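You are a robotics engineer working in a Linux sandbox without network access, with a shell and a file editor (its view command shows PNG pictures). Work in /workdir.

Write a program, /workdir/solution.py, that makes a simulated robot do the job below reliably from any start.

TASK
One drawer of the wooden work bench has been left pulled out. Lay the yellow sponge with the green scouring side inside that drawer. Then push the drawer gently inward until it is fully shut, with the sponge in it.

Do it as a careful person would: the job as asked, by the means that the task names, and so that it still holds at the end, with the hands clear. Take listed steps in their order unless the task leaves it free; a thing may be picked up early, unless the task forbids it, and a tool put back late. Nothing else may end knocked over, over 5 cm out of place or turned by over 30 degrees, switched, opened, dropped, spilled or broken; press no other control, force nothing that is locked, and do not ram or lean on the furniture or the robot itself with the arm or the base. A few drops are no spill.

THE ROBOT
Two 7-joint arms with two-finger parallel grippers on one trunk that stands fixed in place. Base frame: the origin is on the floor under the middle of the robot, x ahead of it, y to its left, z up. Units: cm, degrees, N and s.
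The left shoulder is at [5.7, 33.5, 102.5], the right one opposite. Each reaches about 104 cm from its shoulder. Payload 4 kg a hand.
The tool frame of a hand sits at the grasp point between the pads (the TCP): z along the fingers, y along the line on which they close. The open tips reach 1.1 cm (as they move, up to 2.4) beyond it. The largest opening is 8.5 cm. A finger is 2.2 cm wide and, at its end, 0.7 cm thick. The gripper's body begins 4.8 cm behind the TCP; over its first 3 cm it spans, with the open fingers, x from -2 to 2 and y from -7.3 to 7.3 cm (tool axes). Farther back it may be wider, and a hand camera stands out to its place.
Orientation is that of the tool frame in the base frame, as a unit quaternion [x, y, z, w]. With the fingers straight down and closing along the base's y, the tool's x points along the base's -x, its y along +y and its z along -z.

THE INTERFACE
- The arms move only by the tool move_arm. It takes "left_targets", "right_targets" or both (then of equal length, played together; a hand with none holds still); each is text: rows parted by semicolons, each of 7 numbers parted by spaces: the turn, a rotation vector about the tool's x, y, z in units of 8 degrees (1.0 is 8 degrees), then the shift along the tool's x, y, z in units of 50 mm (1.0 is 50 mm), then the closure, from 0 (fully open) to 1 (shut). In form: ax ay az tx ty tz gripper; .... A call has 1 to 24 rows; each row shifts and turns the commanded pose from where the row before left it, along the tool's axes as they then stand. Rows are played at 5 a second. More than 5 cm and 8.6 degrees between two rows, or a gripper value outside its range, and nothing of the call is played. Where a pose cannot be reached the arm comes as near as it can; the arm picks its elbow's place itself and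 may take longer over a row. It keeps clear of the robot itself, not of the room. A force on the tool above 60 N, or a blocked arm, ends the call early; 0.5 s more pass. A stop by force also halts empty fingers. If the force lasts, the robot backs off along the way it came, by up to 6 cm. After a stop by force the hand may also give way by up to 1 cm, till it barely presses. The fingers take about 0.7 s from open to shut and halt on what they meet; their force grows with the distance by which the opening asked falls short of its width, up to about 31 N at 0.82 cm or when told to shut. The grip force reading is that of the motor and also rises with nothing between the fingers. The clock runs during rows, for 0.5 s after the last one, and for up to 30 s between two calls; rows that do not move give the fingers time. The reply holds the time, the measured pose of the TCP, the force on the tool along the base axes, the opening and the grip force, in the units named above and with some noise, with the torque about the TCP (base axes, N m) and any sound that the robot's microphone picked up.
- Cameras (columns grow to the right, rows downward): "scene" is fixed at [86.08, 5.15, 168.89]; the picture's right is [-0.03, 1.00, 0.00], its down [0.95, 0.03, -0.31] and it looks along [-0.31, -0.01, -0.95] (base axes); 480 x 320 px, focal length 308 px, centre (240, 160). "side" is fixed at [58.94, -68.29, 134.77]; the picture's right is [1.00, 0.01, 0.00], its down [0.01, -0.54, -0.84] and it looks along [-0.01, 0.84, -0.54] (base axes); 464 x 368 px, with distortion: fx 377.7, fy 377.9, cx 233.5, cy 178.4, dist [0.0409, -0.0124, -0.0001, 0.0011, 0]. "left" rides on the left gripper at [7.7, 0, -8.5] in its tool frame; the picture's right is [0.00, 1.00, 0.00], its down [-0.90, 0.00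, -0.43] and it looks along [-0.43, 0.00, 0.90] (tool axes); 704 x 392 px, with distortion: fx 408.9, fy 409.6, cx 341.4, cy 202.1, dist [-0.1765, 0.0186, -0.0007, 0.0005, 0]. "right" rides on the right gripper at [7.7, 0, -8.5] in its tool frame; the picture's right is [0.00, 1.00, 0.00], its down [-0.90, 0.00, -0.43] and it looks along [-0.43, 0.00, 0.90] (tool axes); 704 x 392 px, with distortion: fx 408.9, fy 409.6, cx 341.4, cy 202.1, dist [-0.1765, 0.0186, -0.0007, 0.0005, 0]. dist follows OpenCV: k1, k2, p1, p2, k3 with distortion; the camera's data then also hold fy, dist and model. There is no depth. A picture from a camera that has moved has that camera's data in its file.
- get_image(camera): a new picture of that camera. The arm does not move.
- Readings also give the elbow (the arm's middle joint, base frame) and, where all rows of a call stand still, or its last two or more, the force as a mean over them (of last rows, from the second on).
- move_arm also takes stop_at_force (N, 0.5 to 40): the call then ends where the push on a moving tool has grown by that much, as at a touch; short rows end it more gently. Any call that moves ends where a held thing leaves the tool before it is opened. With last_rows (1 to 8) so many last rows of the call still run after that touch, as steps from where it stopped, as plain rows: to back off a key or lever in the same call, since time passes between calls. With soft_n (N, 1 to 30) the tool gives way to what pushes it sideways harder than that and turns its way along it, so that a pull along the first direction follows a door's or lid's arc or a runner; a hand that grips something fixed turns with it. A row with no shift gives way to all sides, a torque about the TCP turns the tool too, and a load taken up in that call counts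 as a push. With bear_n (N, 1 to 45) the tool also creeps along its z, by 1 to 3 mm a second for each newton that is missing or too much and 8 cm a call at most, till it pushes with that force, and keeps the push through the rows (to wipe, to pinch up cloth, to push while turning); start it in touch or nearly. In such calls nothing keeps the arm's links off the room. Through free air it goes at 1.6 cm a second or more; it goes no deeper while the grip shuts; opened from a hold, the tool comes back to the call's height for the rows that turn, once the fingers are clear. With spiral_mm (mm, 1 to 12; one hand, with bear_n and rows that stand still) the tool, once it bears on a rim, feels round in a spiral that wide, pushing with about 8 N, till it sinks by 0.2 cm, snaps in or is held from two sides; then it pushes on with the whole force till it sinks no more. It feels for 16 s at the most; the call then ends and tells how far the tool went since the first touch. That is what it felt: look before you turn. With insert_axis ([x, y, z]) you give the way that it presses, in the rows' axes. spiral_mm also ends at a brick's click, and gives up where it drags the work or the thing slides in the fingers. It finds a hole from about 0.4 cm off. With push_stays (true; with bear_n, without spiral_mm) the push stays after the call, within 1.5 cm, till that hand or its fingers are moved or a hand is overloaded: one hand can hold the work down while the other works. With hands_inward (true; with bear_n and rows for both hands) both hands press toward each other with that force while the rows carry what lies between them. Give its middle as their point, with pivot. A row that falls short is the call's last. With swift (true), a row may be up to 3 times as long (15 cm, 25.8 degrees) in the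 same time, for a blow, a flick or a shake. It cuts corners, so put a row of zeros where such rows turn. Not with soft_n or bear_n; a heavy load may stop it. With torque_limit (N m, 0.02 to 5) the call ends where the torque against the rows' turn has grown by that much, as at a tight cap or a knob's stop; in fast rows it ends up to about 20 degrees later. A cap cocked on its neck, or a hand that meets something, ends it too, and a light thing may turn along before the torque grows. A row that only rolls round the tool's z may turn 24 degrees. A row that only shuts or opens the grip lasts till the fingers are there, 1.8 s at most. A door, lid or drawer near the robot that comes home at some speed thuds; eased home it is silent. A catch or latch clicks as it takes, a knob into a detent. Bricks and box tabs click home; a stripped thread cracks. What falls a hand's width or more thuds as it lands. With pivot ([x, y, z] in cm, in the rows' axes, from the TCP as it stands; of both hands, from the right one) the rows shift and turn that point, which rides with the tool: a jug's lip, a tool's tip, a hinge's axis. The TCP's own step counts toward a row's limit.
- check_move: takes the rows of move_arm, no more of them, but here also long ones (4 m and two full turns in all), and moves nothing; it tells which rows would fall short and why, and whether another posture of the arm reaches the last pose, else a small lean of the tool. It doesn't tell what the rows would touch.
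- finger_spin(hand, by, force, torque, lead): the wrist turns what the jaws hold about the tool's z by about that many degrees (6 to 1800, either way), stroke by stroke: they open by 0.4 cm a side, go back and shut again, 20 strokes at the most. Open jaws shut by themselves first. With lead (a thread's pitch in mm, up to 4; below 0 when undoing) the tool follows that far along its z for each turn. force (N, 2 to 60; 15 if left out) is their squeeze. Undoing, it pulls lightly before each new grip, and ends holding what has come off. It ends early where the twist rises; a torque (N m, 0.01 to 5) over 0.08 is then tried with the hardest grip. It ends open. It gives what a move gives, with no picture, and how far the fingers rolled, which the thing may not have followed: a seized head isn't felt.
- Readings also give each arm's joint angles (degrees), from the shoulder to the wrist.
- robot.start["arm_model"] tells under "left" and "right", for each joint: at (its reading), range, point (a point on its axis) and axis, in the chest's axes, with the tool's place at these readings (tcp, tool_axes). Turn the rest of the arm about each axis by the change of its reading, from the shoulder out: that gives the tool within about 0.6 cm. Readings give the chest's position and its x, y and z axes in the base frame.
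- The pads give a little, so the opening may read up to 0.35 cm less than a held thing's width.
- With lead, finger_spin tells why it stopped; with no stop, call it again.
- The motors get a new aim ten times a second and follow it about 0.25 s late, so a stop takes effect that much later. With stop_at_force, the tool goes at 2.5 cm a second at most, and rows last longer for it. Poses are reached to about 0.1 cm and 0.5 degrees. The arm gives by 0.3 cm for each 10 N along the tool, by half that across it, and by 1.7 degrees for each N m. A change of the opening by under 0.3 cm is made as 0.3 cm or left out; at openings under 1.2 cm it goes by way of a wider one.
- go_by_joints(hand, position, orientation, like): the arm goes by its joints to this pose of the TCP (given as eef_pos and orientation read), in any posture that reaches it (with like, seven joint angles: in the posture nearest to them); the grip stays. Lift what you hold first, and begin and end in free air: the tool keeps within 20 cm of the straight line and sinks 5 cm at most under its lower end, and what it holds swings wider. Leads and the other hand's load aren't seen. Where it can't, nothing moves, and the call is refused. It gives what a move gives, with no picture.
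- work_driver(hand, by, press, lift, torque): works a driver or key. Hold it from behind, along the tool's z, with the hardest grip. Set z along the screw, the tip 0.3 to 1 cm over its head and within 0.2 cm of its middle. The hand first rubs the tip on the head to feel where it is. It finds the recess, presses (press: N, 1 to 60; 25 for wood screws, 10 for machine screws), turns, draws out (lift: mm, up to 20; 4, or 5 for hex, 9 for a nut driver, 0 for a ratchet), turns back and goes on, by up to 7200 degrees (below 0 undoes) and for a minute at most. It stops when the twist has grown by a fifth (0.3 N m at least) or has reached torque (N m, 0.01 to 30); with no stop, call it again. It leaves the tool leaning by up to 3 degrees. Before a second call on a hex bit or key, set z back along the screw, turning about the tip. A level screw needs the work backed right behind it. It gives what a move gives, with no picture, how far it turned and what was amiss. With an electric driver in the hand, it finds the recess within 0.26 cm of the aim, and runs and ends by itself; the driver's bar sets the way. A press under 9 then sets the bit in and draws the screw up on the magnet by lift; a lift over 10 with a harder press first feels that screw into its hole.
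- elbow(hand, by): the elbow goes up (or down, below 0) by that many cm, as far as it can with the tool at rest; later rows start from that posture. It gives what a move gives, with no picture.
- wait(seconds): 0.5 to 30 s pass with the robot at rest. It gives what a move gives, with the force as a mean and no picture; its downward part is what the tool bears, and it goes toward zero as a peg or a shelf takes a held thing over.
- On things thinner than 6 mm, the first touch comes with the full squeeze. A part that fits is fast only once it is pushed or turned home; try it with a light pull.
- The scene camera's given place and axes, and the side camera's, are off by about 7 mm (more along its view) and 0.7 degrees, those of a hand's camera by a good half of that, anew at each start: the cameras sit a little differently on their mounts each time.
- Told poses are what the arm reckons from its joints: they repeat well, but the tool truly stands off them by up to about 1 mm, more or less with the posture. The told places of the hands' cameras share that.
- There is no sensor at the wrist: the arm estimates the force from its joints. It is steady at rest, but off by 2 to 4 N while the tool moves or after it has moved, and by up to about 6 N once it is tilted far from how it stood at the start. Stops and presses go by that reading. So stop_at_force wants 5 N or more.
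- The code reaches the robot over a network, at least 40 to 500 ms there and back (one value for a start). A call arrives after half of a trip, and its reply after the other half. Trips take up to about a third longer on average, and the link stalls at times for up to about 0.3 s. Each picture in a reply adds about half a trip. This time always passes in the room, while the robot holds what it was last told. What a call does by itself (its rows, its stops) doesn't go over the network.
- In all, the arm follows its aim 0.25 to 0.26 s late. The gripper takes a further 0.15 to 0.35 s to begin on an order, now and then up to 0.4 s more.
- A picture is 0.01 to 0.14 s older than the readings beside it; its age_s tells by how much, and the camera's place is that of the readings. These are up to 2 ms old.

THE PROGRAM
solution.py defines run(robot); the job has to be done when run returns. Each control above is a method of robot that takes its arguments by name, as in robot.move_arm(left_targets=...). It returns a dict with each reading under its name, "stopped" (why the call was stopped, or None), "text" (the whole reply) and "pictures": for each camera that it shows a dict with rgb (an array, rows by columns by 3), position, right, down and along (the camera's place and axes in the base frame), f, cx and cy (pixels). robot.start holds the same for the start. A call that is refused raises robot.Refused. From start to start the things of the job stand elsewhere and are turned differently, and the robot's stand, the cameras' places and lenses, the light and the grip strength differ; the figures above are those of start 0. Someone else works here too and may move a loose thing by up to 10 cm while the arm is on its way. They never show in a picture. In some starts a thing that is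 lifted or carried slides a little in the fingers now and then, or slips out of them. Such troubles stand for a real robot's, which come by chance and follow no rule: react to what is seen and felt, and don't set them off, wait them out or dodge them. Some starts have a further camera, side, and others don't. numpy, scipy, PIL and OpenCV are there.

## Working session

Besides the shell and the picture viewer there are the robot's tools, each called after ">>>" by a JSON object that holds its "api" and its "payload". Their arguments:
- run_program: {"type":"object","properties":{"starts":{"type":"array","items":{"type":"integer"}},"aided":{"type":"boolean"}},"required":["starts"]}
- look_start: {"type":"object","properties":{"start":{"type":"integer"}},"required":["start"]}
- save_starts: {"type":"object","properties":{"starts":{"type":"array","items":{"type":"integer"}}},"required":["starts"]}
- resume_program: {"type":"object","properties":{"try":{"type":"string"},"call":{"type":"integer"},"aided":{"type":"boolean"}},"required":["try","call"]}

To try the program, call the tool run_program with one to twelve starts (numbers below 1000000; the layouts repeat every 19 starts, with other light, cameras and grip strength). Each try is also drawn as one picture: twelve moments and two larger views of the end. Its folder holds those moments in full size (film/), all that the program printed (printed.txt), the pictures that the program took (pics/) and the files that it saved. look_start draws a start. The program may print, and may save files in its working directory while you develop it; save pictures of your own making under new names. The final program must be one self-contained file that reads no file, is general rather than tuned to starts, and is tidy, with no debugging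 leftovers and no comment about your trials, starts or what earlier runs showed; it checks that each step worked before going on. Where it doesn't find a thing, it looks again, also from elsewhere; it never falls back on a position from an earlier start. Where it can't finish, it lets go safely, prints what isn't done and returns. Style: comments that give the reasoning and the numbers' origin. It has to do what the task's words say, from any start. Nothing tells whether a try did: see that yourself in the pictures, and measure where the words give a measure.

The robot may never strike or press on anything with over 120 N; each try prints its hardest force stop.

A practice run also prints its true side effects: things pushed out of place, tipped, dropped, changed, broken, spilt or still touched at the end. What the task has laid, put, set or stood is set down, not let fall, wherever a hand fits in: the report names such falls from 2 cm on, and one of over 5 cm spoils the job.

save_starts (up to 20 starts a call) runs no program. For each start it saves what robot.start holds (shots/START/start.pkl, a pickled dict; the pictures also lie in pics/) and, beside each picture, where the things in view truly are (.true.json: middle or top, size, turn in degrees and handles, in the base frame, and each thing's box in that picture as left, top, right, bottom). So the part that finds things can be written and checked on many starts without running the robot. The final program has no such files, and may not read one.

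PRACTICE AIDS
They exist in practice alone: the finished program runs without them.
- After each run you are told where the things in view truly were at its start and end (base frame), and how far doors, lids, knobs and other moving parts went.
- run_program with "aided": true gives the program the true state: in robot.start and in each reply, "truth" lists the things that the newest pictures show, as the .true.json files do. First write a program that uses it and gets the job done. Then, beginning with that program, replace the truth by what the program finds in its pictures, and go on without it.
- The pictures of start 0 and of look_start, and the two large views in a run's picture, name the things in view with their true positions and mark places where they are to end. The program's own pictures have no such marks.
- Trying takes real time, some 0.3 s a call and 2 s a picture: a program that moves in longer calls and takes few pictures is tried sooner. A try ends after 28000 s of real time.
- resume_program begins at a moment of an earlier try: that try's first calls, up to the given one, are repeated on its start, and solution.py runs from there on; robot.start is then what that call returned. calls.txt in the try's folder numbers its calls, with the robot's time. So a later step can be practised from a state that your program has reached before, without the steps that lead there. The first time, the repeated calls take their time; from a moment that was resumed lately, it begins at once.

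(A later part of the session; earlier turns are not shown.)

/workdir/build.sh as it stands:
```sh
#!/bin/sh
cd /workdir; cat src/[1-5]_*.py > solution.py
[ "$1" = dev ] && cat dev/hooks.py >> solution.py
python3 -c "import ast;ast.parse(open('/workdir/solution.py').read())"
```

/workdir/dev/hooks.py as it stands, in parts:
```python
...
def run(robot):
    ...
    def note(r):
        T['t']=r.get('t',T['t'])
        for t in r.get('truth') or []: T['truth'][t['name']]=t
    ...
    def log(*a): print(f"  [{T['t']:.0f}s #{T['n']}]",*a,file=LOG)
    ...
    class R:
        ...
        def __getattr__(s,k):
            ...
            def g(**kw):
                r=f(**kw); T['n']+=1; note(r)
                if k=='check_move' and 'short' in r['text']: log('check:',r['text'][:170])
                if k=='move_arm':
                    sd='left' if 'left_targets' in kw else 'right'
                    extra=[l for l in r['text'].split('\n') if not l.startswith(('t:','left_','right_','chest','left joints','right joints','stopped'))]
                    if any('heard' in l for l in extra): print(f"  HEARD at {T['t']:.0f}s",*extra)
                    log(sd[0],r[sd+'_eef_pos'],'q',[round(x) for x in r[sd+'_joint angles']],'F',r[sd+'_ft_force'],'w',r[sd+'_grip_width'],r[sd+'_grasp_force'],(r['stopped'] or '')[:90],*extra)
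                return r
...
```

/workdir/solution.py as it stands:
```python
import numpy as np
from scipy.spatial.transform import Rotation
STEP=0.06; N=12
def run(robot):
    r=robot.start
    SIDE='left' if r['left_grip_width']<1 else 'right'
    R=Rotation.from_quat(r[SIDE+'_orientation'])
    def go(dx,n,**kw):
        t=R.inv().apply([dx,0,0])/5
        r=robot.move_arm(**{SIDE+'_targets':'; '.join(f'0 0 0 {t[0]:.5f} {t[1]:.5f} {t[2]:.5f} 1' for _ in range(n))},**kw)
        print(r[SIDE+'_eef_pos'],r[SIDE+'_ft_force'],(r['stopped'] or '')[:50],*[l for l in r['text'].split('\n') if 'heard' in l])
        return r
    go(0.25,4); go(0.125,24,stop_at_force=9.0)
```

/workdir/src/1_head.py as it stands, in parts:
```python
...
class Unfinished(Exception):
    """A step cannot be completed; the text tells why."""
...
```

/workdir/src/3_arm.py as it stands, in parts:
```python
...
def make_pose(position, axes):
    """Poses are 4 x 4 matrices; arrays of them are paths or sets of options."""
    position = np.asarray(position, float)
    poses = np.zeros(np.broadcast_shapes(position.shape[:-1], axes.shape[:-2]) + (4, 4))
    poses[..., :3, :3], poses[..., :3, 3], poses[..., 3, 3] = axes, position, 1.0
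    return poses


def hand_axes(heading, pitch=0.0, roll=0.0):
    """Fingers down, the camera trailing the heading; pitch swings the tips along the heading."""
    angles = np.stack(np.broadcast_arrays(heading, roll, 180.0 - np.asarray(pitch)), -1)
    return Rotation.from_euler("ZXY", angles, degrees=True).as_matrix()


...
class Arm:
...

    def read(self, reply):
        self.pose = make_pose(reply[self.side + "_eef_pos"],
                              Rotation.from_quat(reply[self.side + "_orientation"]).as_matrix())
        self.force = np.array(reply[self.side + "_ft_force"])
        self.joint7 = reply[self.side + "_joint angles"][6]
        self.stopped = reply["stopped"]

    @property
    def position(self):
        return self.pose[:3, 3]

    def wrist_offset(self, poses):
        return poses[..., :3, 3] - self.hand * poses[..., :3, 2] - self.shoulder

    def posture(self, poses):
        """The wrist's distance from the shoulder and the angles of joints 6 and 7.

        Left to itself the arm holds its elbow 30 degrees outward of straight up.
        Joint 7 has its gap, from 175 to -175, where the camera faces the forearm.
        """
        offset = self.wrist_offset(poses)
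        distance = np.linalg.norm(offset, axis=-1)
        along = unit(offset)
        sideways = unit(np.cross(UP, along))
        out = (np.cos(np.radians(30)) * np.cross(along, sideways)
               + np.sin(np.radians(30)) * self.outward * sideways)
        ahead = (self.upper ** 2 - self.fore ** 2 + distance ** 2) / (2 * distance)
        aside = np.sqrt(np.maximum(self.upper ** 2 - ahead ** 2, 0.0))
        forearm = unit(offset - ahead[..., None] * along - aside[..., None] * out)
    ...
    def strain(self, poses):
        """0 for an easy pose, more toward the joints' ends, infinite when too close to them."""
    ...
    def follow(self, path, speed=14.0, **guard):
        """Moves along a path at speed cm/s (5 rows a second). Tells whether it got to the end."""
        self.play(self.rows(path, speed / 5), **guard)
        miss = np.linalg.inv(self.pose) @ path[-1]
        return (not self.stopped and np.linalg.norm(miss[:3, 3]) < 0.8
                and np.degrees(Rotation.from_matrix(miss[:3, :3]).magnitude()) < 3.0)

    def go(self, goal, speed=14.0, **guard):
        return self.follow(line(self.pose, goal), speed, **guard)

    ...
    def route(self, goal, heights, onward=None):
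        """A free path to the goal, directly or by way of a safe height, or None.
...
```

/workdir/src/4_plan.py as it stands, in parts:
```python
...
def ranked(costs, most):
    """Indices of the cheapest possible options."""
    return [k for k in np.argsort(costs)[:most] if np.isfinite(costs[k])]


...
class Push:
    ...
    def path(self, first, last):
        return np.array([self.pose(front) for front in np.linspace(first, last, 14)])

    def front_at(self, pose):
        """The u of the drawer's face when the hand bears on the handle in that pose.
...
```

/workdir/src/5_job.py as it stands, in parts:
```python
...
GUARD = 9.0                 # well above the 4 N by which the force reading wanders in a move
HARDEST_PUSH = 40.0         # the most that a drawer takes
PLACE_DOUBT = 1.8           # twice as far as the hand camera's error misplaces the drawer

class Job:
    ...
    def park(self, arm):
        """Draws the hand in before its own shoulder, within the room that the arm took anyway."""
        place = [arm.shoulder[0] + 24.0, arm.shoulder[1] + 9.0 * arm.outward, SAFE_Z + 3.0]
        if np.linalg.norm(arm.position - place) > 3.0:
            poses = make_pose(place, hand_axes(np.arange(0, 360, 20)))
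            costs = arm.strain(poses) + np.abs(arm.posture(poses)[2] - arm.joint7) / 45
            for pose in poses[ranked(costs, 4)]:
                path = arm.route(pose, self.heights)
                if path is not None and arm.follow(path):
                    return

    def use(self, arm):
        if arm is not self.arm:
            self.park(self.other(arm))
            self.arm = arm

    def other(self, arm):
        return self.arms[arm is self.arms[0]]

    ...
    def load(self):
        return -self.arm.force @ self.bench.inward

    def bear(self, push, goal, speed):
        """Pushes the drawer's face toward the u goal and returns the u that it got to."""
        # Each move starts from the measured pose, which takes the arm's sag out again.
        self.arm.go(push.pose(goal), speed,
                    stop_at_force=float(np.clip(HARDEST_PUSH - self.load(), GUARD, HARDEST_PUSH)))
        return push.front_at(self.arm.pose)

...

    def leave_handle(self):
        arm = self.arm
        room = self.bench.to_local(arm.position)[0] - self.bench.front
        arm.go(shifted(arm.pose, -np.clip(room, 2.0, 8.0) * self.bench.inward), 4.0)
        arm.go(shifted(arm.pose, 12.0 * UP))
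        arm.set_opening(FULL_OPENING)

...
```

```bash
cd /workdir && ls runs; cat dev/brief.sh; cut -c1-230 runs/013_start9/log.txt | head -120
```

```text
002_start0
003_start0
004_start0
007_start13
008_start0
008_start7
008_start8
009_start1
009_start12
009_start14
009_start15
009_start4
009_start5
010_start14
010_start15
011_start14
012_start14
013_start10
013_start11
013_start16
013_start17
013_start18
013_start2
013_start3
013_start6
013_start9
014_start2
015_start16
016_start10
017_start15
018_start2
019_start16
020_start10
021_start15
022_start14
023_start2
024_start15
025_start2
026_start16
027_start10
028_start15
029_start14
030_start2
031_start16
032_start10
033_start15
034_start14
#!/bin/sh
# one-screen digest of a run folder
for d in "$@"; do echo "== $d  checks: $(grep -c 'check:' $d/log.txt)"; grep -v '^  \[' $d/log.txt | tr '\n' '|'; echo; grep -E "grasp|heard|holds False|handle" $d/log.txt | sed 's/ q \[.*heard/ heard/' | cut -c1-140; grep bear $d/log.txt | tail -1; done
  [0s #0] bench 4 [ 46.1  21.2  -0.4 -23.6] 0.58
  [0s #0] bench 4 [ 46.1  21.2  -0.4 -23.6] 0.58
  [0s #0] bench 4 [ 46.1  21.2  -0.4 -23.6] 0.58
  [0s #0] bench 4 [ 46.1  21.2  -0.4 -23.6] 0.58
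  [0s #0] sponges scene [(0.93, [83.2, 8.3, 79.6], 72, 'green up'), (0.92, [83.2, 8.2, 79.6], 71, 'green up')] 1.4s [84.2, 8.9, 79.6]
  [0s #0] sponges right [(0.93, [85.6, 7.0, 79.6], 161, 'green up'), (0.67, [85.7, 8.2, 81.0], 65, 'on its edge')] 0.3s [84.2, 8.9, 79.6]
  [0s #0] sponges left [] 0.0s [84.2, 8.9, 79.6]
  [0s #0] sponges side [(0.92, [84.1, 9.3, 79.6], 70, 'green up'), (0.91, [84.2, 9.3, 79.6], 70, 'green up')] 0.4s [84.2, 8.9, 79.6]
  [9s #2] r [30.14, -42.58, 105.97] q [-14, -6, 7, 110, 1, 77, 161] F [0.4, 0.6, -0.3] w 8.51 0.0 
  [11s #4] l [46.03, 21.17, 103.01] q [66, 30, 77, 92, -29, 82, -166] F [-0.2, 2.1, -0.8] w 8.51 0.1 
  [11s #5] bench 5 [ 46.1  21.4  -0.2 -23.6] 0.55
  [11s #5] bench 1 [ 46.1  21.8  -0.1 -23.5] 0.5
The drawer stands 25.5 cm out.
  [11s #7] sponges scene [(0.92, [83.2, 8.1, 79.6], 72, 'green up'), (0.92, [83.2, 8.1, 79.6], 72, 'green up')] 1.4s [84.2, 8.9, 79.6]
  [11s #7] sponges side [(0.92, [84.1, 9.3, 79.6], 70, 'green up'), (0.92, [84.0, 9.4, 79.6], 70, 'green up')] 0.3s [84.2, 8.9, 79.6]
  [18s #9] l [66.85, 8.15, 103.03] q [53, 54, 79, 56, -55, 86, -176] F [-1.0, -0.7, -1.0] w 8.51 0.1 
  [18s #10] sponges left [(0.91, [84.3, 8.6, 79.6], 71, 'green up'), (0.91, [84.4, 8.6, 79.6], 70, 'green up')] 1.4s [84.2, 8.9, 79.6]
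  [18s #10] sponges left [(0.91, [84.3, 8.6, 79.6], 71, 'green up'), (0.91, [84.4, 8.6, 79.6], 70, 'green up')] 1.3s [84.2, 8.9, 79.6]
  [26s #12] l [30.19, 42.5, 105.69] q [90, 15, 131, 112, -12, 79, -95] F [1.4, 0.6, 0.2] w 8.51 0.0 
  [32s #14] r [53.66, -25.17, 104.4] q [6, 19, 4, 85, -13, 69, 1] F [1.9, 0.8, 0.6] w 8.51 0.1 
  [37s #15] r [73.21, -10.77, 103.05] q [19, 47, 23, 45, -37, 77, -121] F [0.2, 0.2, 0.2] w 8.51 0.1 
  [37s #16] sponges right [(0.92, [84.4, 9.2, 79.6], 71, 'green up'), (0.92, [84.4, 9.2, 79.6], 71, 'green up')] 1.0s [84.2, 8.9, 79.6]
  [44s #18] r [30.1, -42.62, 105.96] q [16, -9, 33, 111, 4, 77, -104] F [0.5, 1.1, -0.8] w 8.51 0.1 
  [49s #20] l [73.26, 27.92, 102.69] q [154, -54, 120, 48, 27, 79, -133] F [2.0, 1.4, 0.4] w 8.51 0.0 
  [49s #21] sponges left [(0.93, [84.1, 8.7, 79.6], 70, 'green up'), (0.93, [84.0, 8.7, 79.6], 70, 'green up')] 1.0s [84.2, 8.9, 79.6]
  [57s #23] l [82.31, 9.8, 89.74] q [172, -66, 117, 60, 71, 52, -35] F [0.3, 0.6, 0.2] w 8.51 0.1 
  [58s #24] l [82.67, 9.14, 89.18] q [173, -67, 117, 59, 72, 51, -31] F [0.6, 0.8, 1.5] w 8.51 0.0 
  [58s #25] sponges left [(0.87, [83.6, 9.2, 79.6], 71, 'green up'), (0.87, [83.7, 9.3, 79.6], 71, 'green up')] 0.7s [84.2, 8.9, 79.6]
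Sliding the sponge by 8 cm.
  [61s #26] l [82.65, 9.1, 89.23] q [173, -67, 117, 59, 72, 51, -31] F [0.5, 0.7, 1.3] w 4.51 0.1 
  [65s #27] l [85.51, 8.54, 83.2] q [176, -74, 119, 53, 75, 48, -28] F [1.4, 0.3, 4.4] w 4.56 0.2 
  [69s #28] l [77.41, 10.13, 83.08] q [161, -74, 108, 72, 71, 45, -5] F [4.0, 0.3, 1.3] w 4.56 0.6 
  [71s #29] l [77.33, 10.14, 86.96] q [161, -71, 106, 70, 68, 49, -3] F [2.3, 2.2, -1.0] w 4.51 0.0 
  [73s #30] l [77.36, 10.15, 86.94] q [161, -71, 106, 70, 68, 49, -3] F [2.3, 2.2, -1.1] w 8.51 0.1 
  [73s #31] check: left hand would fall short: row 24 (row 24: joint 1 at its end (1 is at the shoulder); short by 0.4 cm and 3.0 degrees; another posture of the arm reaches the last pose)
  [73s #32] check: left hand would fall short: row 24 (row 24: joint 1 at its end (1 is at the shoulder); short by 0.4 cm and 3.0 degrees; another posture of the arm reaches the last pose)
  [73s #33] check: left hand would fall short: row 24 (row 24: joint 1 at its end (1 is at the shoulder); short by 0.5 cm and 5.0 degrees; another posture of the arm reaches the last pose)
  [73s #34] check: left hand would fall short: row 24 (row 24: joint 1 at its end (1 is at the shoulder); short by 0.5 cm and 5.0 degrees; another posture of the arm reaches the last pose)
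  [73s #35] check: left hand would fall short: row 20, 21, 22, 23, 24 (row 20: joint 1, 7 at its end (1 is at the shoulder); short by 0.6 cm and 7.0 degrees; another posture of the arm reac
  [73s #36] check: left hand would fall short: row 20, 21, 22, 23, 24 (row 20: joint 1, 7 at its end (1 is at the shoulder); short by 0.6 cm and 7.0 degrees; another posture of the arm reac
  [73s #37] check: left hand would fall short: row 21, 22, 23, 24 (row 21: joint 1, 7 at its end (1 is at the shoulder); short by 0.6 cm and 12.0 degrees; another posture of the arm reaches
  [73s #38] check: left hand would fall short: row 21, 22, 23, 24 (row 21: joint 1, 7 at its end (1 is at the shoulder); short by 0.6 cm and 12.0 degrees; another posture of the arm reaches
  [81s #40] l [60.45, 11.06, 103.11] q [167, -54, 90, 75, 69, 92, 117] F [0.6, 0.8, 0.0] w 8.51 0.0 
  [81s #41] sponges left [(0.92, [76.3, 10.9, 79.6], 47, 'green up'), (0.92, [76.3, 10.9, 79.6], 47, 'green up')] 1.4s [76.3, 11.0, 79.6]
  [81s #41] sponges left [(0.92, [76.3, 10.9, 79.6], 47, 'green up'), (0.92, [76.3, 10.9, 79.6], 47, 'green up')] 1.4s [76.3, 11.0, 79.6]
  [81s #42] check: left hand would fall short: row 6, 7, 8, 9 (row 6: joint 1 at its end (1 is at the shoulder); short by 2.0 cm and 5.0 degrees; another posture of the arm reaches the last
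  [81s #43] check: left hand would fall short: row 6, 7, 8, 9, 11, 12, 13 (row 6: joint 1 at its end (1 is at the shoulder); short by 0.4 cm and 2.0 degrees; another posture of the arm reac
  [81s #44] check: left hand would fall short: row 6, 7, 8, 9 (row 6: joint 1 at its end (1 is at the shoulder); short by 2.0 cm and 5.0 degrees; another posture of the arm reaches the last
  [81s #45] check: left hand would fall short: row 6, 7, 8, 9, 11, 12, 13 (row 6: joint 1 at its end (1 is at the shoulder); short by 0.4 cm and 2.0 degrees; another posture of the arm reac
  [81s #46] check: left hand would fall short: row 5, 6, 7, 8, 9, 10, 11, 12, 13, 14, 15, 16, 17, 18, 19, 20, 21, 22, 23, 24 (row 5: joint 7 at its end (1 is at the shoulder); short by 0.6 
  [81s #47] check: left hand would fall short: row 5, 6, 7, 8, 9, 10, 11, 12, 13, 14, 15, 16, 17, 18, 19, 20, 21, 22, 23, 24 (row 5: joint 7 at its end (1 is at the shoulder); short by 0.5 
  [81s #48] check: left hand would fall short: row 5, 6, 7, 8, 9, 10, 11, 12, 13, 14, 15, 16, 17, 18, 19, 20, 21, 22, 23, 24 (row 5: joint 7 at its end (1 is at the shoulder); short by 0.6 
  [81s #49] check: left hand would fall short: row 5, 6, 7, 8, 9, 10, 11, 12, 13, 14, 15, 16, 17, 18, 19, 20, 21, 22, 23, 24 (row 5: joint 7 at its end (1 is at the shoulder); short by 0.5 
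  [81s #50] check: left hand would fall short: row 5, 6, 7, 8, 9 (row 5: joint 1 at its end (1 is at the shoulder); short by 1.3 cm and 3.0 degrees; another posture of the arm reaches the l
  [81s #51] check: left hand would fall short: row 5, 6, 7, 8 (row 5: joint 1 at its end (1 is at the shoulder); short by 1.1 cm and 5.0 degrees; another posture of the arm reaches the last
  [81s #52] check: left hand would fall short: row 5, 6, 7, 8, 9 (row 5: joint 1 at its end (1 is at the shoulder); short by 1.3 cm and 3.0 degrees; another posture of the arm reaches the l
  [81s #53] check: left hand would fall short: row 5, 6, 7, 8 (row 5: joint 1 at its end (1 is at the shoulder); short by 1.1 cm and 5.0 degrees; another posture of the arm reaches the last
  [81s #54] check: left hand would fall short: row 5, 6, 7, 8, 9, 10, 11, 12, 13, 14, 15, 16, 17, 18, 19, 20, 21, 22, 23, 24 (row 5: joint 7 at its end (1 is at the shoulder); short by 0.5 
  [81s #55] check: left hand would fall short: row 5, 6, 7, 8, 9, 10, 11, 12, 13, 14, 15, 16, 17, 18, 19, 20, 21, 22, 23, 24 (row 5: joint 1, 6, 7 at its end (1 is at the shoulder); short b
  [81s #56] check: left hand would fall short: row 5, 6, 7, 8, 9, 10, 11, 12, 13, 14, 15, 16, 17, 18, 19, 20, 21, 22, 23, 24 (row 5: joint 7 at its end (1 is at the shoulder); short by 0.5 
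  [81s #57] check: left hand would fall short: row 5, 6, 7, 8, 9, 10, 11, 12, 13, 14, 15, 16, 17, 18, 19, 20, 21, 22, 23, 24 (row 5: joint 1, 6, 7 at its end (1 is at the shoulder); short b
  [81s #58] check: left hand would fall short: row 4, 5, 6, 7, 8, 9 (row 4: joint 1 at its end (1 is at the shoulder); short by 1.3 cm and 3.0 degrees; another posture of the arm reaches th
  [81s #59] check: left hand would fall short: row 4, 5, 6, 7, 8, 9, 10, 11, 12, 13, 14 (row 4: joint 1 at its end (1 is at the shoulder); short by 0.5 cm and 2.0 degrees; another posture o
  [81s #60] check: left hand would fall short: row 4, 5, 6, 7, 8, 9 (row 4: joint 1 at its end (1 is at the shoulder); short by 1.3 cm and 3.0 degrees; another posture of the arm reaches th
  [81s #61] check: left hand would fall short: row 4, 5, 6, 7, 8, 9, 10, 11, 12, 13, 14 (row 4: joint 1 at its end (1 is at the shoulder); short by 0.5 cm and 2.0 degrees; another posture o
  [81s #62] check: left hand would fall short: row 5, 6, 7, 8, 9, 10, 11, 12, 13, 14, 15, 16, 17, 18, 19, 20, 21, 22, 23, 24 (row 5: joint 1, 7 at its end (1 is at the shoulder); short by 0
  [81s #63] check: left hand would fall short: row 5, 6, 7, 8, 9, 10, 11, 12, 13, 14, 15, 16, 17, 18, 19, 20, 21, 22, 23, 24 (row 5: joint 1, 7 at its end (1 is at the shoulder); short by 0
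  [81s #64] check: left hand would fall short: row 5, 6, 7, 8, 9, 10, 11, 12, 13, 14, 15, 16, 17, 18, 19, 20, 21, 22, 23, 24 (row 5: joint 1, 7 at its end (1 is at the shoulder); short by 0
  [81s #65] check: left hand would fall short: row 5, 6, 7, 8, 9, 10, 11, 12, 13, 14, 15, 16, 17, 18, 19, 20, 21, 22, 23, 24 (row 5: joint 1, 7 at its end (1 is at the shoulder); short by 0
  [81s #66] check: left hand would fall short: row 4, 5, 6, 7, 8, 9 (row 4: joint 1 at its end (1 is at the shoulder); short by 2.3 cm and 5.0 degrees; another posture of the arm reaches th
  [81s #67] check: left hand would fall short: row 4, 5, 6, 7, 8, 10, 12, 13 (row 4: joint 1 at its end (1 is at the shoulder); short by 1.1 cm and 5.0 degrees; another posture of the arm r
  [81s #68] check: left hand would fall short: row 4, 5, 6, 7, 8, 9 (row 4: joint 1 at its end (1 is at the shoulder); short by 2.3 cm and 5.0 degrees; another posture of the arm reaches th
  [81s #69] check: left hand would fall short: row 4, 5, 6, 7, 8, 10, 12, 13, 14 (row 4: joint 1 at its end (1 is at the shoulder); short by 1.1 cm and 5.0 degrees; another posture of the a
  [81s #70] check: left hand would fall short: row 5, 6, 7, 8, 9, 10, 11, 12, 13, 14, 15, 16, 17, 18, 19, 20, 21, 22, 23, 24 (row 5: joint 1, 7 at its end (1 is at the shoulder); short by 0
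  [81s #71] check: left hand would fall short: row 5, 6, 7, 8, 9, 10, 11, 12, 13, 14, 15, 16, 17, 18, 19, 20, 21, 22, 23, 24 (row 5: joint 1, 7 at its end (1 is at the shoulder); short by 0
  [81s #72] check: left hand would fall short: row 5, 6, 7, 8, 9, 10, 11, 12, 13, 14, 15, 16, 17, 18, 19, 20, 21, 22, 23, 24 (row 5: joint 1, 7 at its end (1 is at the shoulder); short by 0
  [81s #73] check: left hand would fall short: row 5, 6, 7, 8, 9, 10, 11, 12, 13, 14, 15, 16, 17, 18, 19, 20, 21, 22, 23, 24 (row 5: joint 1, 7 at its end (1 is at the shoulder); short by 0
  [81s #74] check: left hand would fall short: row 6, 7, 8, 9 (row 6: joint 1 at its end (1 is at the shoulder); short by 2.4 cm and 6.0 degrees; another posture of the arm reaches the last
  [81s #75] check: left hand would fall short: row 6, 7, 8, 9, 11, 12, 14 (row 6: joint 1 at its end (1 is at the shoulder); short by 1.0 cm and 5.0 degrees; another posture of the arm reac
  [81s #76] check: left hand would fall short: row 6, 7, 8, 9 (row 6: joint 1 at its end (1 is at the shoulder); short by 2.4 cm and 6.0 degrees; another posture of the arm reaches the last
  [81s #77] check: left hand would fall short: row 6, 7, 8, 9, 11, 12, 14 (row 6: joint 1 at its end (1 is at the shoulder); short by 1.0 cm and 5.0 degrees; another posture of the arm reac
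  [81s #78] check: left hand would fall short: row 5, 6, 7, 8, 9, 10, 11, 12, 13, 14, 15, 16, 17, 18, 19, 20, 21, 22, 23, 24 (row 5: joint 7 at its end (1 is at the shoulder); short by 0.6 
  [81s #79] check: left hand would fall short: row 5, 6, 7, 8, 9, 10, 11, 12, 13, 14, 15, 16, 17, 18, 19, 20, 21, 22, 23, 24 (row 5: joint 7 at its end (1 is at the shoulder); short by 0.5 
  [81s #80] check: left hand would fall short: row 5, 6, 7, 8, 9, 10, 11, 12, 13, 14, 15, 16, 17, 18, 19, 20, 21, 22, 23, 24 (row 5: joint 7 at its end (1 is at the shoulder); short by 0.6 
  [81s #81] check: left hand would fall short: row 5, 6, 7, 8, 9, 10, 11, 12, 13, 14, 15, 16, 17, 18, 19, 20, 21, 22, 23, 24 (row 5: joint 7 at its end (1 is at the shoulder); short by 0.5 
  [81s #82] check: left hand would fall short: row 4, 5, 6, 7, 8, 9 (row 4: joint 1 at its end (1 is at the shoulder); short by 0.9 cm and 2.0 degrees; another posture of the arm reaches th
  [81s #83] check: left hand would fall short: row 4, 5, 6, 7, 8 (row 4: joint 1 at its end (1 is at the shoulder); short by 1.4 cm and 6.0 degrees; another posture of the arm reaches the l
  [81s #84] check: left hand would fall short: row 4, 5, 6, 7, 8, 9 (row 4: joint 1 at its end (1 is at the shoulder); short by 0.9 cm and 2.0 degrees; another posture of the arm reaches th
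  [81s #85] check: left hand would fall short: row 4, 5, 6, 7, 8 (row 4: joint 1 at its end (1 is at the shoulder); short by 1.4 cm and 6.0 degrees; another posture of the arm reaches the l
  [81s #86] check: left hand would fall short: row 5, 6, 7, 8, 9, 10, 11, 12, 13, 14, 15, 16, 17, 18, 19, 20, 21, 22, 23, 24 (row 5: joint 7 at its end (1 is at the shoulder); short by 0.4 
  [81s #87] check: left hand would fall short: row 5, 6, 7, 8, 9, 10, 11, 12, 13, 14, 15, 16, 17, 18, 19, 20, 21, 22, 23, 24 (row 5: joint 1, 7 at its end (1 is at the shoulder); short by 0
  [81s #88] check: left hand would fall short: row 5, 6, 7, 8, 9, 10, 11, 12, 13, 14, 15, 16, 17, 18, 19, 20, 21, 22, 23, 24 (row 5: joint 7 at its end (1 is at the shoulder); short by 0.4 
  [81s #89] check: left hand would fall short: row 5, 6, 7, 8, 9, 10, 11, 12, 13, 14, 15, 16, 17, 18, 19, 20, 21, 22, 23, 24 (row 5: joint 1, 7 at its end (1 is at the shoulder); short by 0
  [81s #90] check: left hand would fall short: row 5, 6, 7, 8, 9 (row 5: joint 1 at its end (1 is at the shoulder); short by 2.2 cm and 5.0 degrees; another posture of the arm reaches the l
  [81s #91] check: left hand would fall short: row 4, 5, 6, 7, 8 (row 4: joint 1 at its end (1 is at the shoulder); short by 0.6 cm and 3.0 degrees; another posture of the arm reaches the l
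  [81s #92] check: left hand would fall short: row 5, 6, 7, 8, 9 (row 5: joint 1 at its end (1 is at the shoulder); short by 2.2 cm and 5.0 degrees; another posture of the arm reaches the l
  [81s #93] check: left hand would fall short: row 4, 5, 6, 7, 8 (row 4: joint 1 at its end (1 is at the shoulder); short by 0.6 cm and 3.0 degrees; another posture of the arm reaches the l
  [81s #94] check: left hand would fall short: row 5, 6, 7, 8, 9, 10, 11, 12, 13, 14, 15, 16, 17, 18, 19, 20, 21, 22, 23, 24 (row 5: joint 1, 7 at its end (1 is at the shoulder); short by 0
  [81s #95] check: left hand would fall short: row 5, 6, 7, 8, 9, 10, 11, 12, 13, 14, 15, 16, 17, 18, 19, 20, 21, 22, 23, 24 (row 5: joint 7 at its end (1 is at the shoulder); short by 0.6 
  [81s #96] check: left hand would fall short: row 5, 6, 7, 8, 9, 10, 11, 12, 13, 14, 15, 16, 17, 18, 19, 20, 21, 22, 23, 24 (row 5: joint 1, 7 at its end (1 is at the shoulder); short by 0
  [81s #97] check: left hand would fall short: row 5, 6, 7, 8, 9, 10, 11, 12, 13, 14, 15, 16, 17, 18, 19, 20, 21, 22, 23, 24 (row 5: joint 7 at its end (1 is at the shoulder); short by 0.6 
  [81s #98] check: left hand would fall short: row 4, 5, 6, 7, 8, 9 (row 4: joint 1 at its end (1 is at the shoulder); short by 2.1 cm and 5.0 degrees; another posture of the arm reaches th
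  [81s #99] check: left hand would fall short: row 4, 5, 6, 7, 8, 9, 10, 11, 12, 13 (row 4: joint 1 at its end (1 is at the shoulder); short by 0.6 cm and 3.0 degrees; another posture of th
  [81s #100] check: left hand would fall short: row 4, 5, 6, 7, 8, 9 (row 4: joint 1 at its end (1 is at the shoulder); short by 2.1 cm and 5.0 degrees; another posture of the arm reaches th
  [81s #101] check: left hand would fall short: row 4, 5, 6, 7, 8, 9, 10, 11, 12, 13 (row 4: joint 1 at its end (1 is at the shoulder); short by 0.6 cm and 3.0 degrees; another posture of th
  [81s #102] check: left hand would fall short: row 5, 6, 7, 8, 9, 10, 11, 12, 13, 14, 15, 16, 17, 18, 19, 20, 21, 22, 23, 24 (row 5: joint 1, 7 at its end (1 is at the shoulder); short by 0
  [81s #103] check: left hand would fall short: row 5, 6, 7, 8, 9, 10, 11, 12, 13, 14, 15, 16, 17, 18, 19, 20, 21, 22, 23, 24 (row 5: joint 1, 6, 7 at its end (1 is at the shoulder); short b
  [81s #104] check: left hand would fall short: row 5, 6, 7, 8, 9, 10, 11, 12, 13, 14, 15, 16, 17, 18, 19, 20, 21, 22, 23, 24 (row 5: joint 1, 7 at its end (1 is at the shoulder); short by 0
  [81s #105] check: left hand would fall short: row 5, 6, 7, 8, 9, 10, 11, 12, 13, 14, 15, 16, 17, 18, 19, 20, 21, 22, 23, 24 (row 5: joint 1, 6, 7 at its end (1 is at the shoulder); short b
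  [81s #106] check: left hand would fall short: row 5, 6, 7, 8, 9 (row 5: joint 1 at its end (1 is at the shoulder); short by 1.1 cm and 2.0 degrees; another posture of the arm reaches the l
  [81s #107] check: left hand would fall short: row 5, 6, 7, 8 (row 5: joint 1 at its end (1 is at the shoulder); short by 1.2 cm and 5.0 degrees; another posture of the arm reaches the last
  [81s #108] check: left hand would fall short: row 5, 6, 7, 8, 9 (row 5: joint 1 at its end (1 is at the shoulder); short by 1.1 cm and 2.0 degrees; another posture of the arm reaches the l
  [81s #109] check: left hand would fall short: row 5, 6, 7, 8 (row 5: joint 1 at its end (1 is at the shoulder); short by 1.2 cm and 5.0 degrees; another posture of the arm reaches the last
  [81s #110] check: left hand would fall short: row 5, 6, 7, 8, 9, 10, 11, 12, 13, 14, 15, 16, 17, 18, 19, 20, 21, 22, 23, 24 (row 5: joint 7 at its end (1 is at the shoulder); short by 0.5 
  [81s #111] check: left hand would fall short: row 5, 6, 7, 8, 9, 10, 11, 12, 13, 14, 15, 16, 17, 18, 19, 20, 21, 22, 23, 24 (row 5: joint 7 at its end (1 is at the shoulder); short by 0.6 
  [81s #112] check: left hand would fall short: row 5, 6, 7, 8, 9, 10, 11, 12, 13, 14, 15, 16, 17, 18, 19, 20, 21, 22, 23, 24 (row 5: joint 7 at its end (1 is at the shoulder); short by 0.5 
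  [81s #113] check: left hand would fall short: row 5, 6, 7, 8, 9, 10, 11, 12, 13, 14, 15, 16, 17, 18, 19, 20, 21, 22, 23, 24 (row 5: joint 7 at its end (1 is at the shoulder); short by 0.6 
  [81s #114] check: left hand would fall short: row 6, 7, 8, 9 (row 6: joint 1 at its end (1 is at the shoulder); short by 0.9 cm and 2.0 degrees; another posture of the arm reaches the last
  [81s #115] check: left hand would fall short: row 7, 8, 9, 10, 11, 12, 13 (row 7: joint 1 at its end (1 is at the shoulder); short by 1.1 cm and 5.0 degrees; another posture of the arm rea
  [81s #116] check: left hand would fall short: row 6, 7, 8, 9 (row 6: joint 1 at its end (1 is at the shoulder); short by 0.9 cm and 2.0 degrees; another posture of the arm reaches the last
```

```bash
cd /workdir && grep -v 'check:' runs/013_start9/log.txt | cut -c1-200 | tail -42; python3 - <<'E'
import pickle
s=pickle.load(open('/workdir/shots/9/start.pkl','rb'))
import pprint
pprint.pprint(s['arm_model'])
print(s['left_joint angles'],s['right_joint angles'])
E
```

```text
  [201s #173] r [64.68, 21.13, 69.01] q [44, 76, -15, 49, 50, 38, 115] F [-11.0, 7.4, -7.2] w 0.0 17.5 
  [201s #173] bear [0.4, 0.2] -> 0.35
  [204s #174] r [64.93, 21.12, 69.01] q [43, 76, -15, 48, 50, 39, 116] F [-10.5, 7.3, -5.1] w 0.0 17.2 
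  [204s #174] bear [0.8, 0.2] -> 0.59
  [207s #175] r [65.33, 21.1, 69.06] q [43, 77, -16, 47, 49, 40, 118] F [-0.1, 0.8, 0.8] w 0.0 17.1 stopped in row 10 (right hand): the arm was blocked (hand on something outside); the comma stops so 
  [207s #175] bear [1.1, 0.2] -> 1.01
  [210s #176] r [65.42, 21.22, 68.88] q [43, 77, -16, 46, 49, 40, 118] F [-3.6, -0.4, -0.1] w 0.0 17.8  stops so far: 1
  [210s #176] bear [1.5, 0.2] -> 1.0
  [213s #177] r [65.43, 21.23, 68.86] q [43, 77, -16, 46, 49, 40, 118] F [-7.2, -2.4, -1.2] w 0.0 17.3  stops so far: 1
  [213s #177] bear [1.5, 0.2] -> 1.0
  [216s #178] r [65.44, 21.24, 68.87] q [43, 77, -16, 46, 49, 40, 117] F [-8.9, -1.8, -3.2] w 0.0 17.4  stops so far: 1
  [216s #178] bear [1.5, 0.2] -> 1.02
  [218s #179] r [65.56, 21.23, 68.88] q [43, 77, -16, 46, 49, 39, 118] F [-10.2, -0.7, -1.7] w 0.0 17.0  stops so far: 1
  [218s #179] bear [1.5, 0.2] -> 1.14
  [221s #180] r [65.68, 21.21, 68.88] q [43, 77, -16, 46, 49, 40, 118] F [-9.5, -0.7, -3.0] w 0.0 17.3  stops so far: 1
  [221s #180] bear [1.6, 0.2] -> 1.26
  [224s #181] r [65.86, 21.24, 68.89] q [43, 78, -16, 45, 49, 40, 118] F [-9.4, 0.0, -3.1] w 0.0 17.3  stops so far: 1
  [224s #181] bear [1.8, 0.2] -> 1.45
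  [227s #182] r [66.05, 21.22, 68.84] q [43, 78, -16, 45, 49, 40, 119] F [-9.2, 0.4, -2.9] w 0.0 17.4  stops so far: 1
  [227s #182] bear [2.0, 0.2] -> 1.61
  [230s #183] r [66.05, 21.22, 68.86] q [43, 78, -16, 45, 49, 40, 119] F [0.9, -0.1, 0.4] w 0.0 17.4 stopped in row 10 (right hand): the arm was blocked (hand on something outside); the comma stops so
  [230s #183] bear [2.1, 0.2] -> 1.62
  [233s #184] r [66.07, 21.24, 68.84] q [42, 78, -17, 44, 49, 40, 119] F [-1.8, -0.7, -3.9] w 0.0 17.0  stops so far: 2
  [233s #184] bear [2.1, 0.2] -> 1.63
  [236s #185] r [66.06, 21.24, 68.83] q [43, 78, -16, 45, 49, 40, 119] F [-4.5, 0.1, -5.0] w 0.0 17.6  stops so far: 2
  [236s #185] bear [2.1, 0.2] -> 1.62
  [239s #186] r [66.06, 21.24, 68.84] q [43, 78, -16, 45, 49, 40, 119] F [-5.2, 1.1, -4.9] w 0.0 16.8  stops so far: 2
  [239s #186] bear [2.1, 0.2] -> 1.62
  [242s #187] r [66.06, 21.23, 68.84] q [43, 78, -16, 45, 49, 40, 119] F [-8.3, 1.0, -4.3] w 0.0 17.2  stops so far: 2
  [242s #187] bear [2.1, 0.2] -> 1.62
  [244s #188] r [66.06, 21.24, 68.84] q [43, 78, -16, 44, 49, 41, 119] F [-9.0, 2.3, -4.6] w 0.0 17.2  stops so far: 2
  [244s #188] bear [2.1, 0.2] -> 1.62
  [247s #189] r [66.07, 21.22, 68.84] q [42, 78, -16, 45, 49, 40, 119] F [-9.7, 3.7, -5.1] w 0.0 16.9  stops so far: 2
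  [247s #189] bear [2.1, 0.2] -> 1.63
  [251s #190] r [66.05, 21.24, 68.85] q [43, 78, -16, 45, 49, 40, 119] F [-0.4, 0.4, -0.8] w 0.0 17.6 stopped in row 10 (right hand): the arm was blocked (hand on something outside); the comma stops s
  [251s #190] bear [2.1, 0.2] -> 1.62
  [254s #191] r [58.14, 21.23, 68.83] q [49, 70, -9, 63, 53, 33, 102] F [2.3, 1.5, 1.5] w 0.0 17.5  stops so far: 3
  [256s #192] r [58.04, 21.19, 80.76] q [47, 60, -15, 63, 48, 43, 111] F [0.4, 0.4, -0.3] w 0.0 17.6  stops so far: 3
  [258s #193] r [58.15, 21.21, 80.9] q [47, 60, -15, 63, 48, 43, 111] F [0.1, -0.3, -0.8] w 8.51 0.1  stops so far: 3
Not done: shut the drawer (the drawer's stop was not felt where a shut drawer has it).
  [264s #195] r [33.32, -35.42, 103.3] q [-19, -5, -11, 114, -2, 68, 137] F [1.5, 0.2, -2.0] w 8.51 0.0  stops so far: 3
  [266s #196] r [30.17, -42.47, 106.08] q [-25, -6, -2, 110, 0, 77, 142] F [0.3, 0.4, -0.4] w 8.51 0.1  stops so far: 3
{'left': {'at': [32.95, 28.44, 72.84, 93.73, -27.66, 78.56, -136.33],
          'axis': [[0.0, 0.0, -1.0],
                   [0.5439, 0.8392, 0.0],
                   [0.3996, -0.259, 0.8793],
                   [-0.5446, 0.7045, 0.4551],
                   [0.7098, 0.6762, -0.1973],
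                   [-0.6898, 0.724, -0.0001],
                   [0.0008, 0.0006, -1.0]],
          'point': [[6.0, 33.0, -12.84],
                    [6.29, 33.45, 0.0],
                    [15.05, 28.54, 18.5],
                    [23.8, 22.64, 36.71],
                    [38.94, 36.28, 32.3],
                    [46.47, 43.43, 30.21],
                    [46.5, 43.43, 13.47]],
          'range': [[-175.0, 175.0],
                    [-126.0, 126.0],
                    [-175.0, 175.0],
                    [2.0, 145.0],
                    [-175.0, 175.0],
                    [-117.0, 117.0],
                    [-175.0, 175.0]],
          'slides': [False, False, False, False, False, False, False],
          'tcp': [46.51, 43.44, -0.74],
          'tool_axes': [[-1.0, 0.0011, -0.0008],
                        [0.0011, 1.0, 0.0006],
                        [0.0008, 0.0006, -1.0]]},
 'right': {'at': [18.5, 21.23, -19.72, 72.26, 7.01, 87.64, 142.73],
           'axis': [[0.0, 0.0, 1.0],
                    [-0.3173, 0.9483, 0.0],
                    [-0.3434, -0.1149, -0.9321],
                    [-0.5969, 0.793, 0.1222],
                    [-0.7952, -0.6049, 0.0408],
                    [-0.6054, 0.7959, 0.0002],
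                    [-0.0001, -0.0004, 1.0]],
           'point': [[6.0, -33.0, -12.84],
                     [6.17, -33.51, 0.0],
                     [13.6, -31.7, 19.61],
                     [20.44, -28.77, 39.3],
                     [36.64, -15.66, 38.53],
                     [45.05, -9.24, 38.09],
                     [45.04, -9.22, 21.35]],
           'range': [[-175.0, 175.0],
                     [-126.0, 126.0],
                     [-175.0, 175.0],
                     [2.0, 145.0],
                     [-175.0, 175.0],
                     [-117.0, 117.0],
                     [-175.0, 175.0]],
           'slides': [False, False, False, False, False, False, False],
           'tcp': [45.04, -9.21, 7.14],
           'tool_axes': [[-1.0, 0.0002, -0.0001],
                         [0.0002, 1.0, 0.0004],
                         [0.0001, 0.0004, -1.0]]}}
[32.9, 28.4, 72.8, 93.7, -27.7, 78.6, -136.3] [18.5, 21.2, -19.7, 72.3, 7.0, 87.6, 142.7]
```

```bash
cd /workdir && for d in runs/009* runs/010* runs/011* runs/012* runs/013*; do [ -f $d/log.txt ] && { echo "$d $(grep -c check: $d/log.txt)"; grep check: $d/log.txt | grep -o '(row [0-9]*: [^;(]*' | sed 's/(row [0-9]*: //' | sort | uniq -c; }; done
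```

```text
runs/013_start10 8
      8 the arm would meet the robot's body
runs/013_start11 0
runs/013_start16 0
runs/013_start17 8
      8 the arm would meet the robot's body
runs/013_start18 0
runs/013_start2 0
runs/013_start3 0
runs/013_start6 0
runs/013_start9 104
     52 joint 1 at its end 
      4 joint 1, 6, 7 at its end 
     24 joint 1, 7 at its end 
     24 joint 7 at its end 
```

```bash
cd /workdir && python3 - <<'E'
import glob,re,os
for d in sorted(glob.glob('runs/0*')):
    if int(d[5:8])>13 or int(d[5:8])<8: continue
    f=d+'/log.txt' if os.path.exists(d+'/log.txt') else d+'/printed.txt'
    t=open(f).read()
    for s in 'lr':
        q=[eval(m) for m in re.findall(r'\] '+s+r' \[[^\]]*\] q (\[[^\]]*\])',t)]
        if q: print(d,s,len(q),'q1',min(x[0] for x in q),max(x[0] for x in q),'q2',min(x[1] for x in q),max(x[1] for x in q),'q3',min(x[2] for x in q),max(x[2] for x in q),'q5',min(x[4] for x in q),max(x[4] for x in q),'q6',min(x[5] for x in q),max(x[5] for x in q))
E
python3 - <<'E'
import pickle,glob
for k in range(19):
    s=pickle.load(open(f'/workdir/shots/{k}/start.pkl','rb'))
    print(k,s['left_eef_pos'],[round(x) for x in s['left_joint angles']],s['right_eef_pos'],[round(x) for x in s['right_joint angles']])
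E
```

```text
runs/008_start0 l 1 q1 -97 -97 q2 36 36 q3 -118 -118 q5 32 32 q6 89 89
runs/008_start0 r 37 q1 4 72 q2 36 74 q3 -47 15 q5 2 102 q6 12 92
runs/008_start7 l 1 q1 -86 -86 q2 45 45 q3 -121 -121 q5 38 38 q6 97 97
runs/008_start7 r 35 q1 -20 71 q2 9 63 q3 -21 43 q5 -16 80 q6 -9 86
runs/008_start8 l 1 q1 -98 -98 q2 35 35 q3 -117 -117 q5 31 31 q6 89 89
runs/008_start8 r 30 q1 -18 50 q2 3 76 q3 -56 -13 q5 1 89 q6 25 99
runs/009_start1 l 16 q1 -7 58 q2 -21 61 q3 -22 59 q5 -33 18 q6 -17 80
runs/009_start1 r 16 q1 59 92 q2 -21 76 q3 22 60 q5 -9 18 q6 33 84
runs/009_start12 l 3 q1 9 59 q2 -20 11 q3 24 59 q5 -7 18 q6 72 80
runs/009_start12 r 28 q1 0 60 q2 6 76 q3 -56 -8 q5 2 81 q6 48 95
runs/009_start14 l 1 q1 -103 -103 q2 30 30 q3 -115 -115 q5 27 27 q6 85 85
runs/009_start14 r 3 q1 -101 34 q2 32 42 q3 -116 -35 q5 22 32 q6 74 87
runs/009_start15 l 1 q1 -99 -99 q2 34 34 q3 -117 -117 q5 30 30 q6 88 88
runs/009_start15 r 3 q1 -105 41 q2 28 44 q3 -115 -35 q5 26 33 q6 76 87
runs/009_start4 l 35 q1 8 50 q2 12 64 q3 -16 37 q5 -7 27 q6 -22 76
runs/009_start4 r 1 q1 59 59 q2 -21 -21 q3 59 59 q5 18 18 q6 80 80
runs/009_start5 l 22 q1 -100 39 q2 10 64 q3 -115 32 q5 -4 52 q6 3 87
runs/009_start5 r 16 q1 -102 62 q2 30 84 q3 -114 -32 q5 27 80 q6 56 91
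runs/010_start14 l 30 q1 -70 69 q2 -9 74 q3 -40 41 q5 -11 47 q6 -22 81
runs/010_start14 r 6 q1 1 34 q2 -8 42 q3 -40 20 q5 -34 32 q6 66 85
runs/010_start15 l 1 q1 -81 -81 q2 -10 -10 q3 -48 -48 q5 -8 -8 q6 78 78
runs/010_start15 r 33 q1 -15 64 q2 32 78 q3 -41 13 q5 -31 69 q6 23 86
runs/013_start10 l 1 q1 -22 -22 q2 -6 -6 q3 0 0 q5 0 0 q6 76 76
runs/013_start10 r 34 q1 -3 63 q2 34 65 q3 -44 -4 q5 3 74 q6 34 86
runs/013_start11 l 1 q1 -47 -47 q2 -7 -7 q3 -21 -21 q5 -3 -3 q6 77 77
runs/013_start11 r 44 q1 -23 70 q2 -7 68 q3 -37 -1 q5 0 76 q6 33 81
runs/013_start16 l 34 q1 9 82 q2 16 62 q3 -27 84 q5 -47 56 q6 -24 88
runs/013_start16 r 1 q1 -34 -34 q2 -6 -6 q3 -11 -11 q5 -1 -1 q6 77 77
runs/013_start17 l 16 q1 6 96 q2 -9 62 q3 -13 96 q5 -48 6 q6 -20 80
runs/013_start17 r 22 q1 11 73 q2 -8 72 q3 -24 28 q5 4 45 q6 37 82
runs/013_start18 l 34 q1 6 44 q2 12 62 q3 -4 33 q5 -8 12 q6 -24 78
runs/013_start18 r 1 q1 5 5 q2 -7 -7 q3 23 23 q5 2 2 q6 77 77
runs/013_start2 l 38 q1 -13 28 q2 29 71 q3 -72 -16 q5 28 122 q6 26 84
runs/013_start2 r 1 q1 -16 -16 q2 -7 -7 q3 6 6 q5 0 0 q6 76 76
runs/013_start3 l 30 q1 -26 6 q2 28 71 q3 -84 -35 q5 28 126 q6 33 89
runs/013_start3 r 1 q1 -20 -20 q2 -6 -6 q3 1 1 q5 0 0 q6 77 77
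runs/013_start6 l 34 q1 -6 56 q2 6 64 q3 -30 36 q5 -9 38 q6 -7 79
runs/013_start6 r 1 q1 3 3 q2 -7 -7 q3 22 22 q5 3 3 q6 76 76
runs/013_start9 l 13 q1 53 176 q2 -74 54 q3 52 131 q5 -55 75 q6 45 100
runs/013_start9 r 49 q1 -25 74 q2 -9 78 q3 -29 33 q5 -37 58 q6 22 80
0 [52.67, 27.14, 99.02] [-31, 44, -73, 84, 42, 83, 138] [50.98, -18.81, 100.83] [-12, 32, -50, 82, 25, 78, 142]
1 [42.99, 45.62, 106.01] [0, 12, 23, 92, -5, 78, -156] [45.55, -6.59, 108.17] [23, 24, -18, 71, 7, 86, 140]
2 [49.7, 29.0, 101.84] [-35, 34, -68, 87, 32, 81, 145] [45.23, -7.85, 106.27] [19, 23, -21, 76, 8, 83, 140]
3 [55.19, 36.18, 99.26] [-38, 44, -68, 79, 40, 84, 152] [44.73, -10.75, 109.39] [13, 20, -25, 75, 9, 87, 143]
4 [50.14, 40.3, 102.9] [25, 25, 53, 86, -20, 78, -151] [37.27, -4.97, 102.8] [36, 17, -8, 90, 2, 73, 136]
5 [51.04, 50.57, 102.33] [6, 29, 45, 80, -20, 80, -141] [53.51, -9.16, 100.8] [11, 35, -28, 69, 16, 80, 142]
6 [42.05, 43.77, 109.81] [4, 9, 25, 88, -4, 84, -159] [37.39, -4.3, 106.26] [36, 16, -8, 84, 2, 80, 135]
7 [54.17, -4.1, 107.24] [37, 46, -2, 33, 2, 101, 142] [49.66, -56.58, 106.25] [-4, 29, 42, 71, -19, 87, -136]
8 [49.46, 22.65, 100.98] [-27, 38, -72, 86, 36, 82, 134] [31.66, -56.57, 105.01] [-36, 6, 8, 99, -1, 75, -136]
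9 [46.51, 43.43, 101.74] [33, 28, 73, 94, -28, 79, -136] [45.04, -9.19, 109.62] [18, 21, -20, 72, 7, 88, 143]
10 [41.49, 19.8, 108.28] [1, 11, -23, 89, 4, 81, 155] [51.25, -18.01, 104.7] [-9, 30, -46, 75, 22, 83, 144]
11 [48.84, 23.71, 101.69] [-15, 24, -40, 87, 16, 74, 153] [44.21, -12.63, 105.73] [2, 21, -38, 83, 13, 80, 140]
12 [51.6, 35.62, 100.67] [36, 32, 65, 88, -29, 79, -149] [44.88, -60.19, 103.85] [-20, 24, 24, 79, -10, 79, -136]
13 [53.07, 33.3, 101.42] [-38, 41, -71, 81, 39, 85, 148] [53.27, -10.92, 101.98] [8, 34, -32, 70, 18, 81, 142]
14 [46.37, 28.35, 107.43] [-34, 22, -59, 85, 19, 84, 155] [43.68, -14.36, 106.2] [-3, 20, -42, 84, 13, 81, 141]
15 [46.64, 27.99, 108.43] [-36, 25, -66, 82, 23, 87, 150] [42.26, -18.18, 106.42] [-13, 17, -47, 89, 12, 80, 145]
16 [49.99, 37.82, 102.86] [18, 21, 34, 87, -12, 76, -162] [52.83, -12.92, 100.1] [5, 33, -32, 75, 17, 77, 144]
17 [54.17, 42.69, 102.51] [20, 33, 55, 78, -27, 83, -146] [37.57, -0.68, 100.67] [45, 22, -1, 87, 0, 71, 134]
18 [48.67, 45.29, 99.8] [26, 32, 68, 91, -30, 77, -134] [37.54, -3.09, 101.35] [39, 19, -7, 90, 2, 72, 135]
```

```bash
cd /workdir && python3 - <<'E'
import re
p='src/5_job.py'; s=open(p).read()
a=s.index('    def bear(self, push, goal, speed):'); b=s.index('    def leave_handle(self):')
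s=s[:a]+'''    def bear(self, push, goal, speed, limit):
        """Pushes the drawer's face toward the u goal, up to a load. Returns the u it got to."""
        # Each move starts from the measured pose, which takes the arm's sag out again.
        self.arm.go(push.pose(goal), speed,
                    stop_at_force=float(np.clip(limit - self.load(), GUARD, HARDEST_PUSH)))
        return push.front_at(self.arm.pose)

    def push_home(self, push):
        """Runs the drawer in at 2.5 cm/s, then eases it up to its stop."""
        front = push.front_at(self.arm.pose)
        while front < SHUT_FRONT - 4.0:
            last, front = front, self.bear(
                push, min(front + 8.0, SHUT_FRONT - 2.5), 2.5, HARDEST_PUSH)
            if front < last + 0.5:
                raise Unfinished(f"the drawer sticks {SHUT_FRONT - front:.0f} cm before its end")
        drag = max(self.load(), 0.0)
        for extra in (9, 12, 12, 18, 24, 30):
            # The drawer is home when a second, firmer push takes it no farther.
            last, front = front, self.bear(push, SHUT_FRONT + 4.0, EASING, drag + extra)
            if self.arm.stopped and front < last + 0.2 and abs(front - SHUT_FRONT) < PLACE_DOUBT:
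                return
            if front > SHUT_FRONT + PLACE_DOUBT:
                break
        raise Unfinished("the drawer's stop was not felt where a shut drawer has it")

'''+s[b:]
s=s.replace('''PLACE_DOUBT = 1.8 ''','''EASING = 0.75               # cm/s: a drawer thuds from about 1 on; much slower, the arm jerks
PLACE_DOUBT = 1.8 ''')
s=s.replace('''            self.park(self.other(arm))
            self.arm = arm
''','''            self.park(self.other(arm))
            self.arm = arm
        if arm.wound_up and self.park(arm):
            arm.unwind()
''')
s=s.replace('''        if np.linalg.norm(arm.position - place) > 3.0:
            poses = make_pose(place, hand_axes(np.arange(0, 360, 20)))
            costs = arm.strain(poses) + np.abs(arm.posture(poses)[2] - arm.joint7) / 45
            for pose in poses[ranked(costs, 4)]:
                path = arm.route(pose, self.heights)
                if path is not None and arm.follow(path):
                    return
''','''        if np.linalg.norm(arm.position - place) < 3.0:
            return True
        poses = make_pose(place, hand_axes(np.arange(0, 360, 20)))
        costs = arm.strain(poses) + np.abs(arm.posture(poses)[2] - arm.joints[6]) / 45
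        paths = (arm.route(pose, self.heights) for pose in poses[ranked(costs, 4)])
        return any(path is not None and arm.follow(path) for path in paths)
''')
open(p,'w').write(s)
p='src/3_arm.py'; s=open(p).read()
s=s.replace('''        self.joint7 = reply[self.side + "_joint angles"][6]
''','''        self.joints = np.array(reply[self.side + "_joint angles"])
''').replace('self.joint7','self.joints[6]')
s=s.replace('''    def wrist_offset(self, poses):''','''    @property
    def wound_up(self):
        """With the upper arm upright, joints 1 and 3 can drift against each other to their ends."""
        return self.joints[1] < 20 and abs(self.joints[0]) > 60

    def unwind(self):
        """Turns joint 1 back to its middle, and joint 3 against it, with the hand in its place."""
        like = self.joints - self.joints[0] * np.array([1, 0, 1, 0, 0, 0, 0])
        with contextlib.suppress(self.robot.Refused):       # the arm is then only less handy
            self.read(self.robot.go_by_joints(
                hand=self.side, position=self.position.tolist(), like=like.tolist(),
                orientation=Rotation.from_matrix(self.pose[:3, :3]).as_quat().tolist()))

    def wrist_offset(self, poses):''')
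open(p,'w').write(s)
p='dev/hooks.py'; s=open(p).read()
s=s.replace('''                r=f(**kw); T['n']+=1; note(r)
''','''                try: r=f(**kw)
                except robot.Refused as e:
                    log('REFUSED',k,e); raise
                T['n']+=1; note(r)
                if k=='go_by_joints': log('unwind',np.round(kw['like']),'->',r[kw['hand']+'_joint angles'],r[kw['hand']+'_eef_pos'])
''')
open(p,'w').write(s)
E
./build.sh dev
```

```text
(no output)
```

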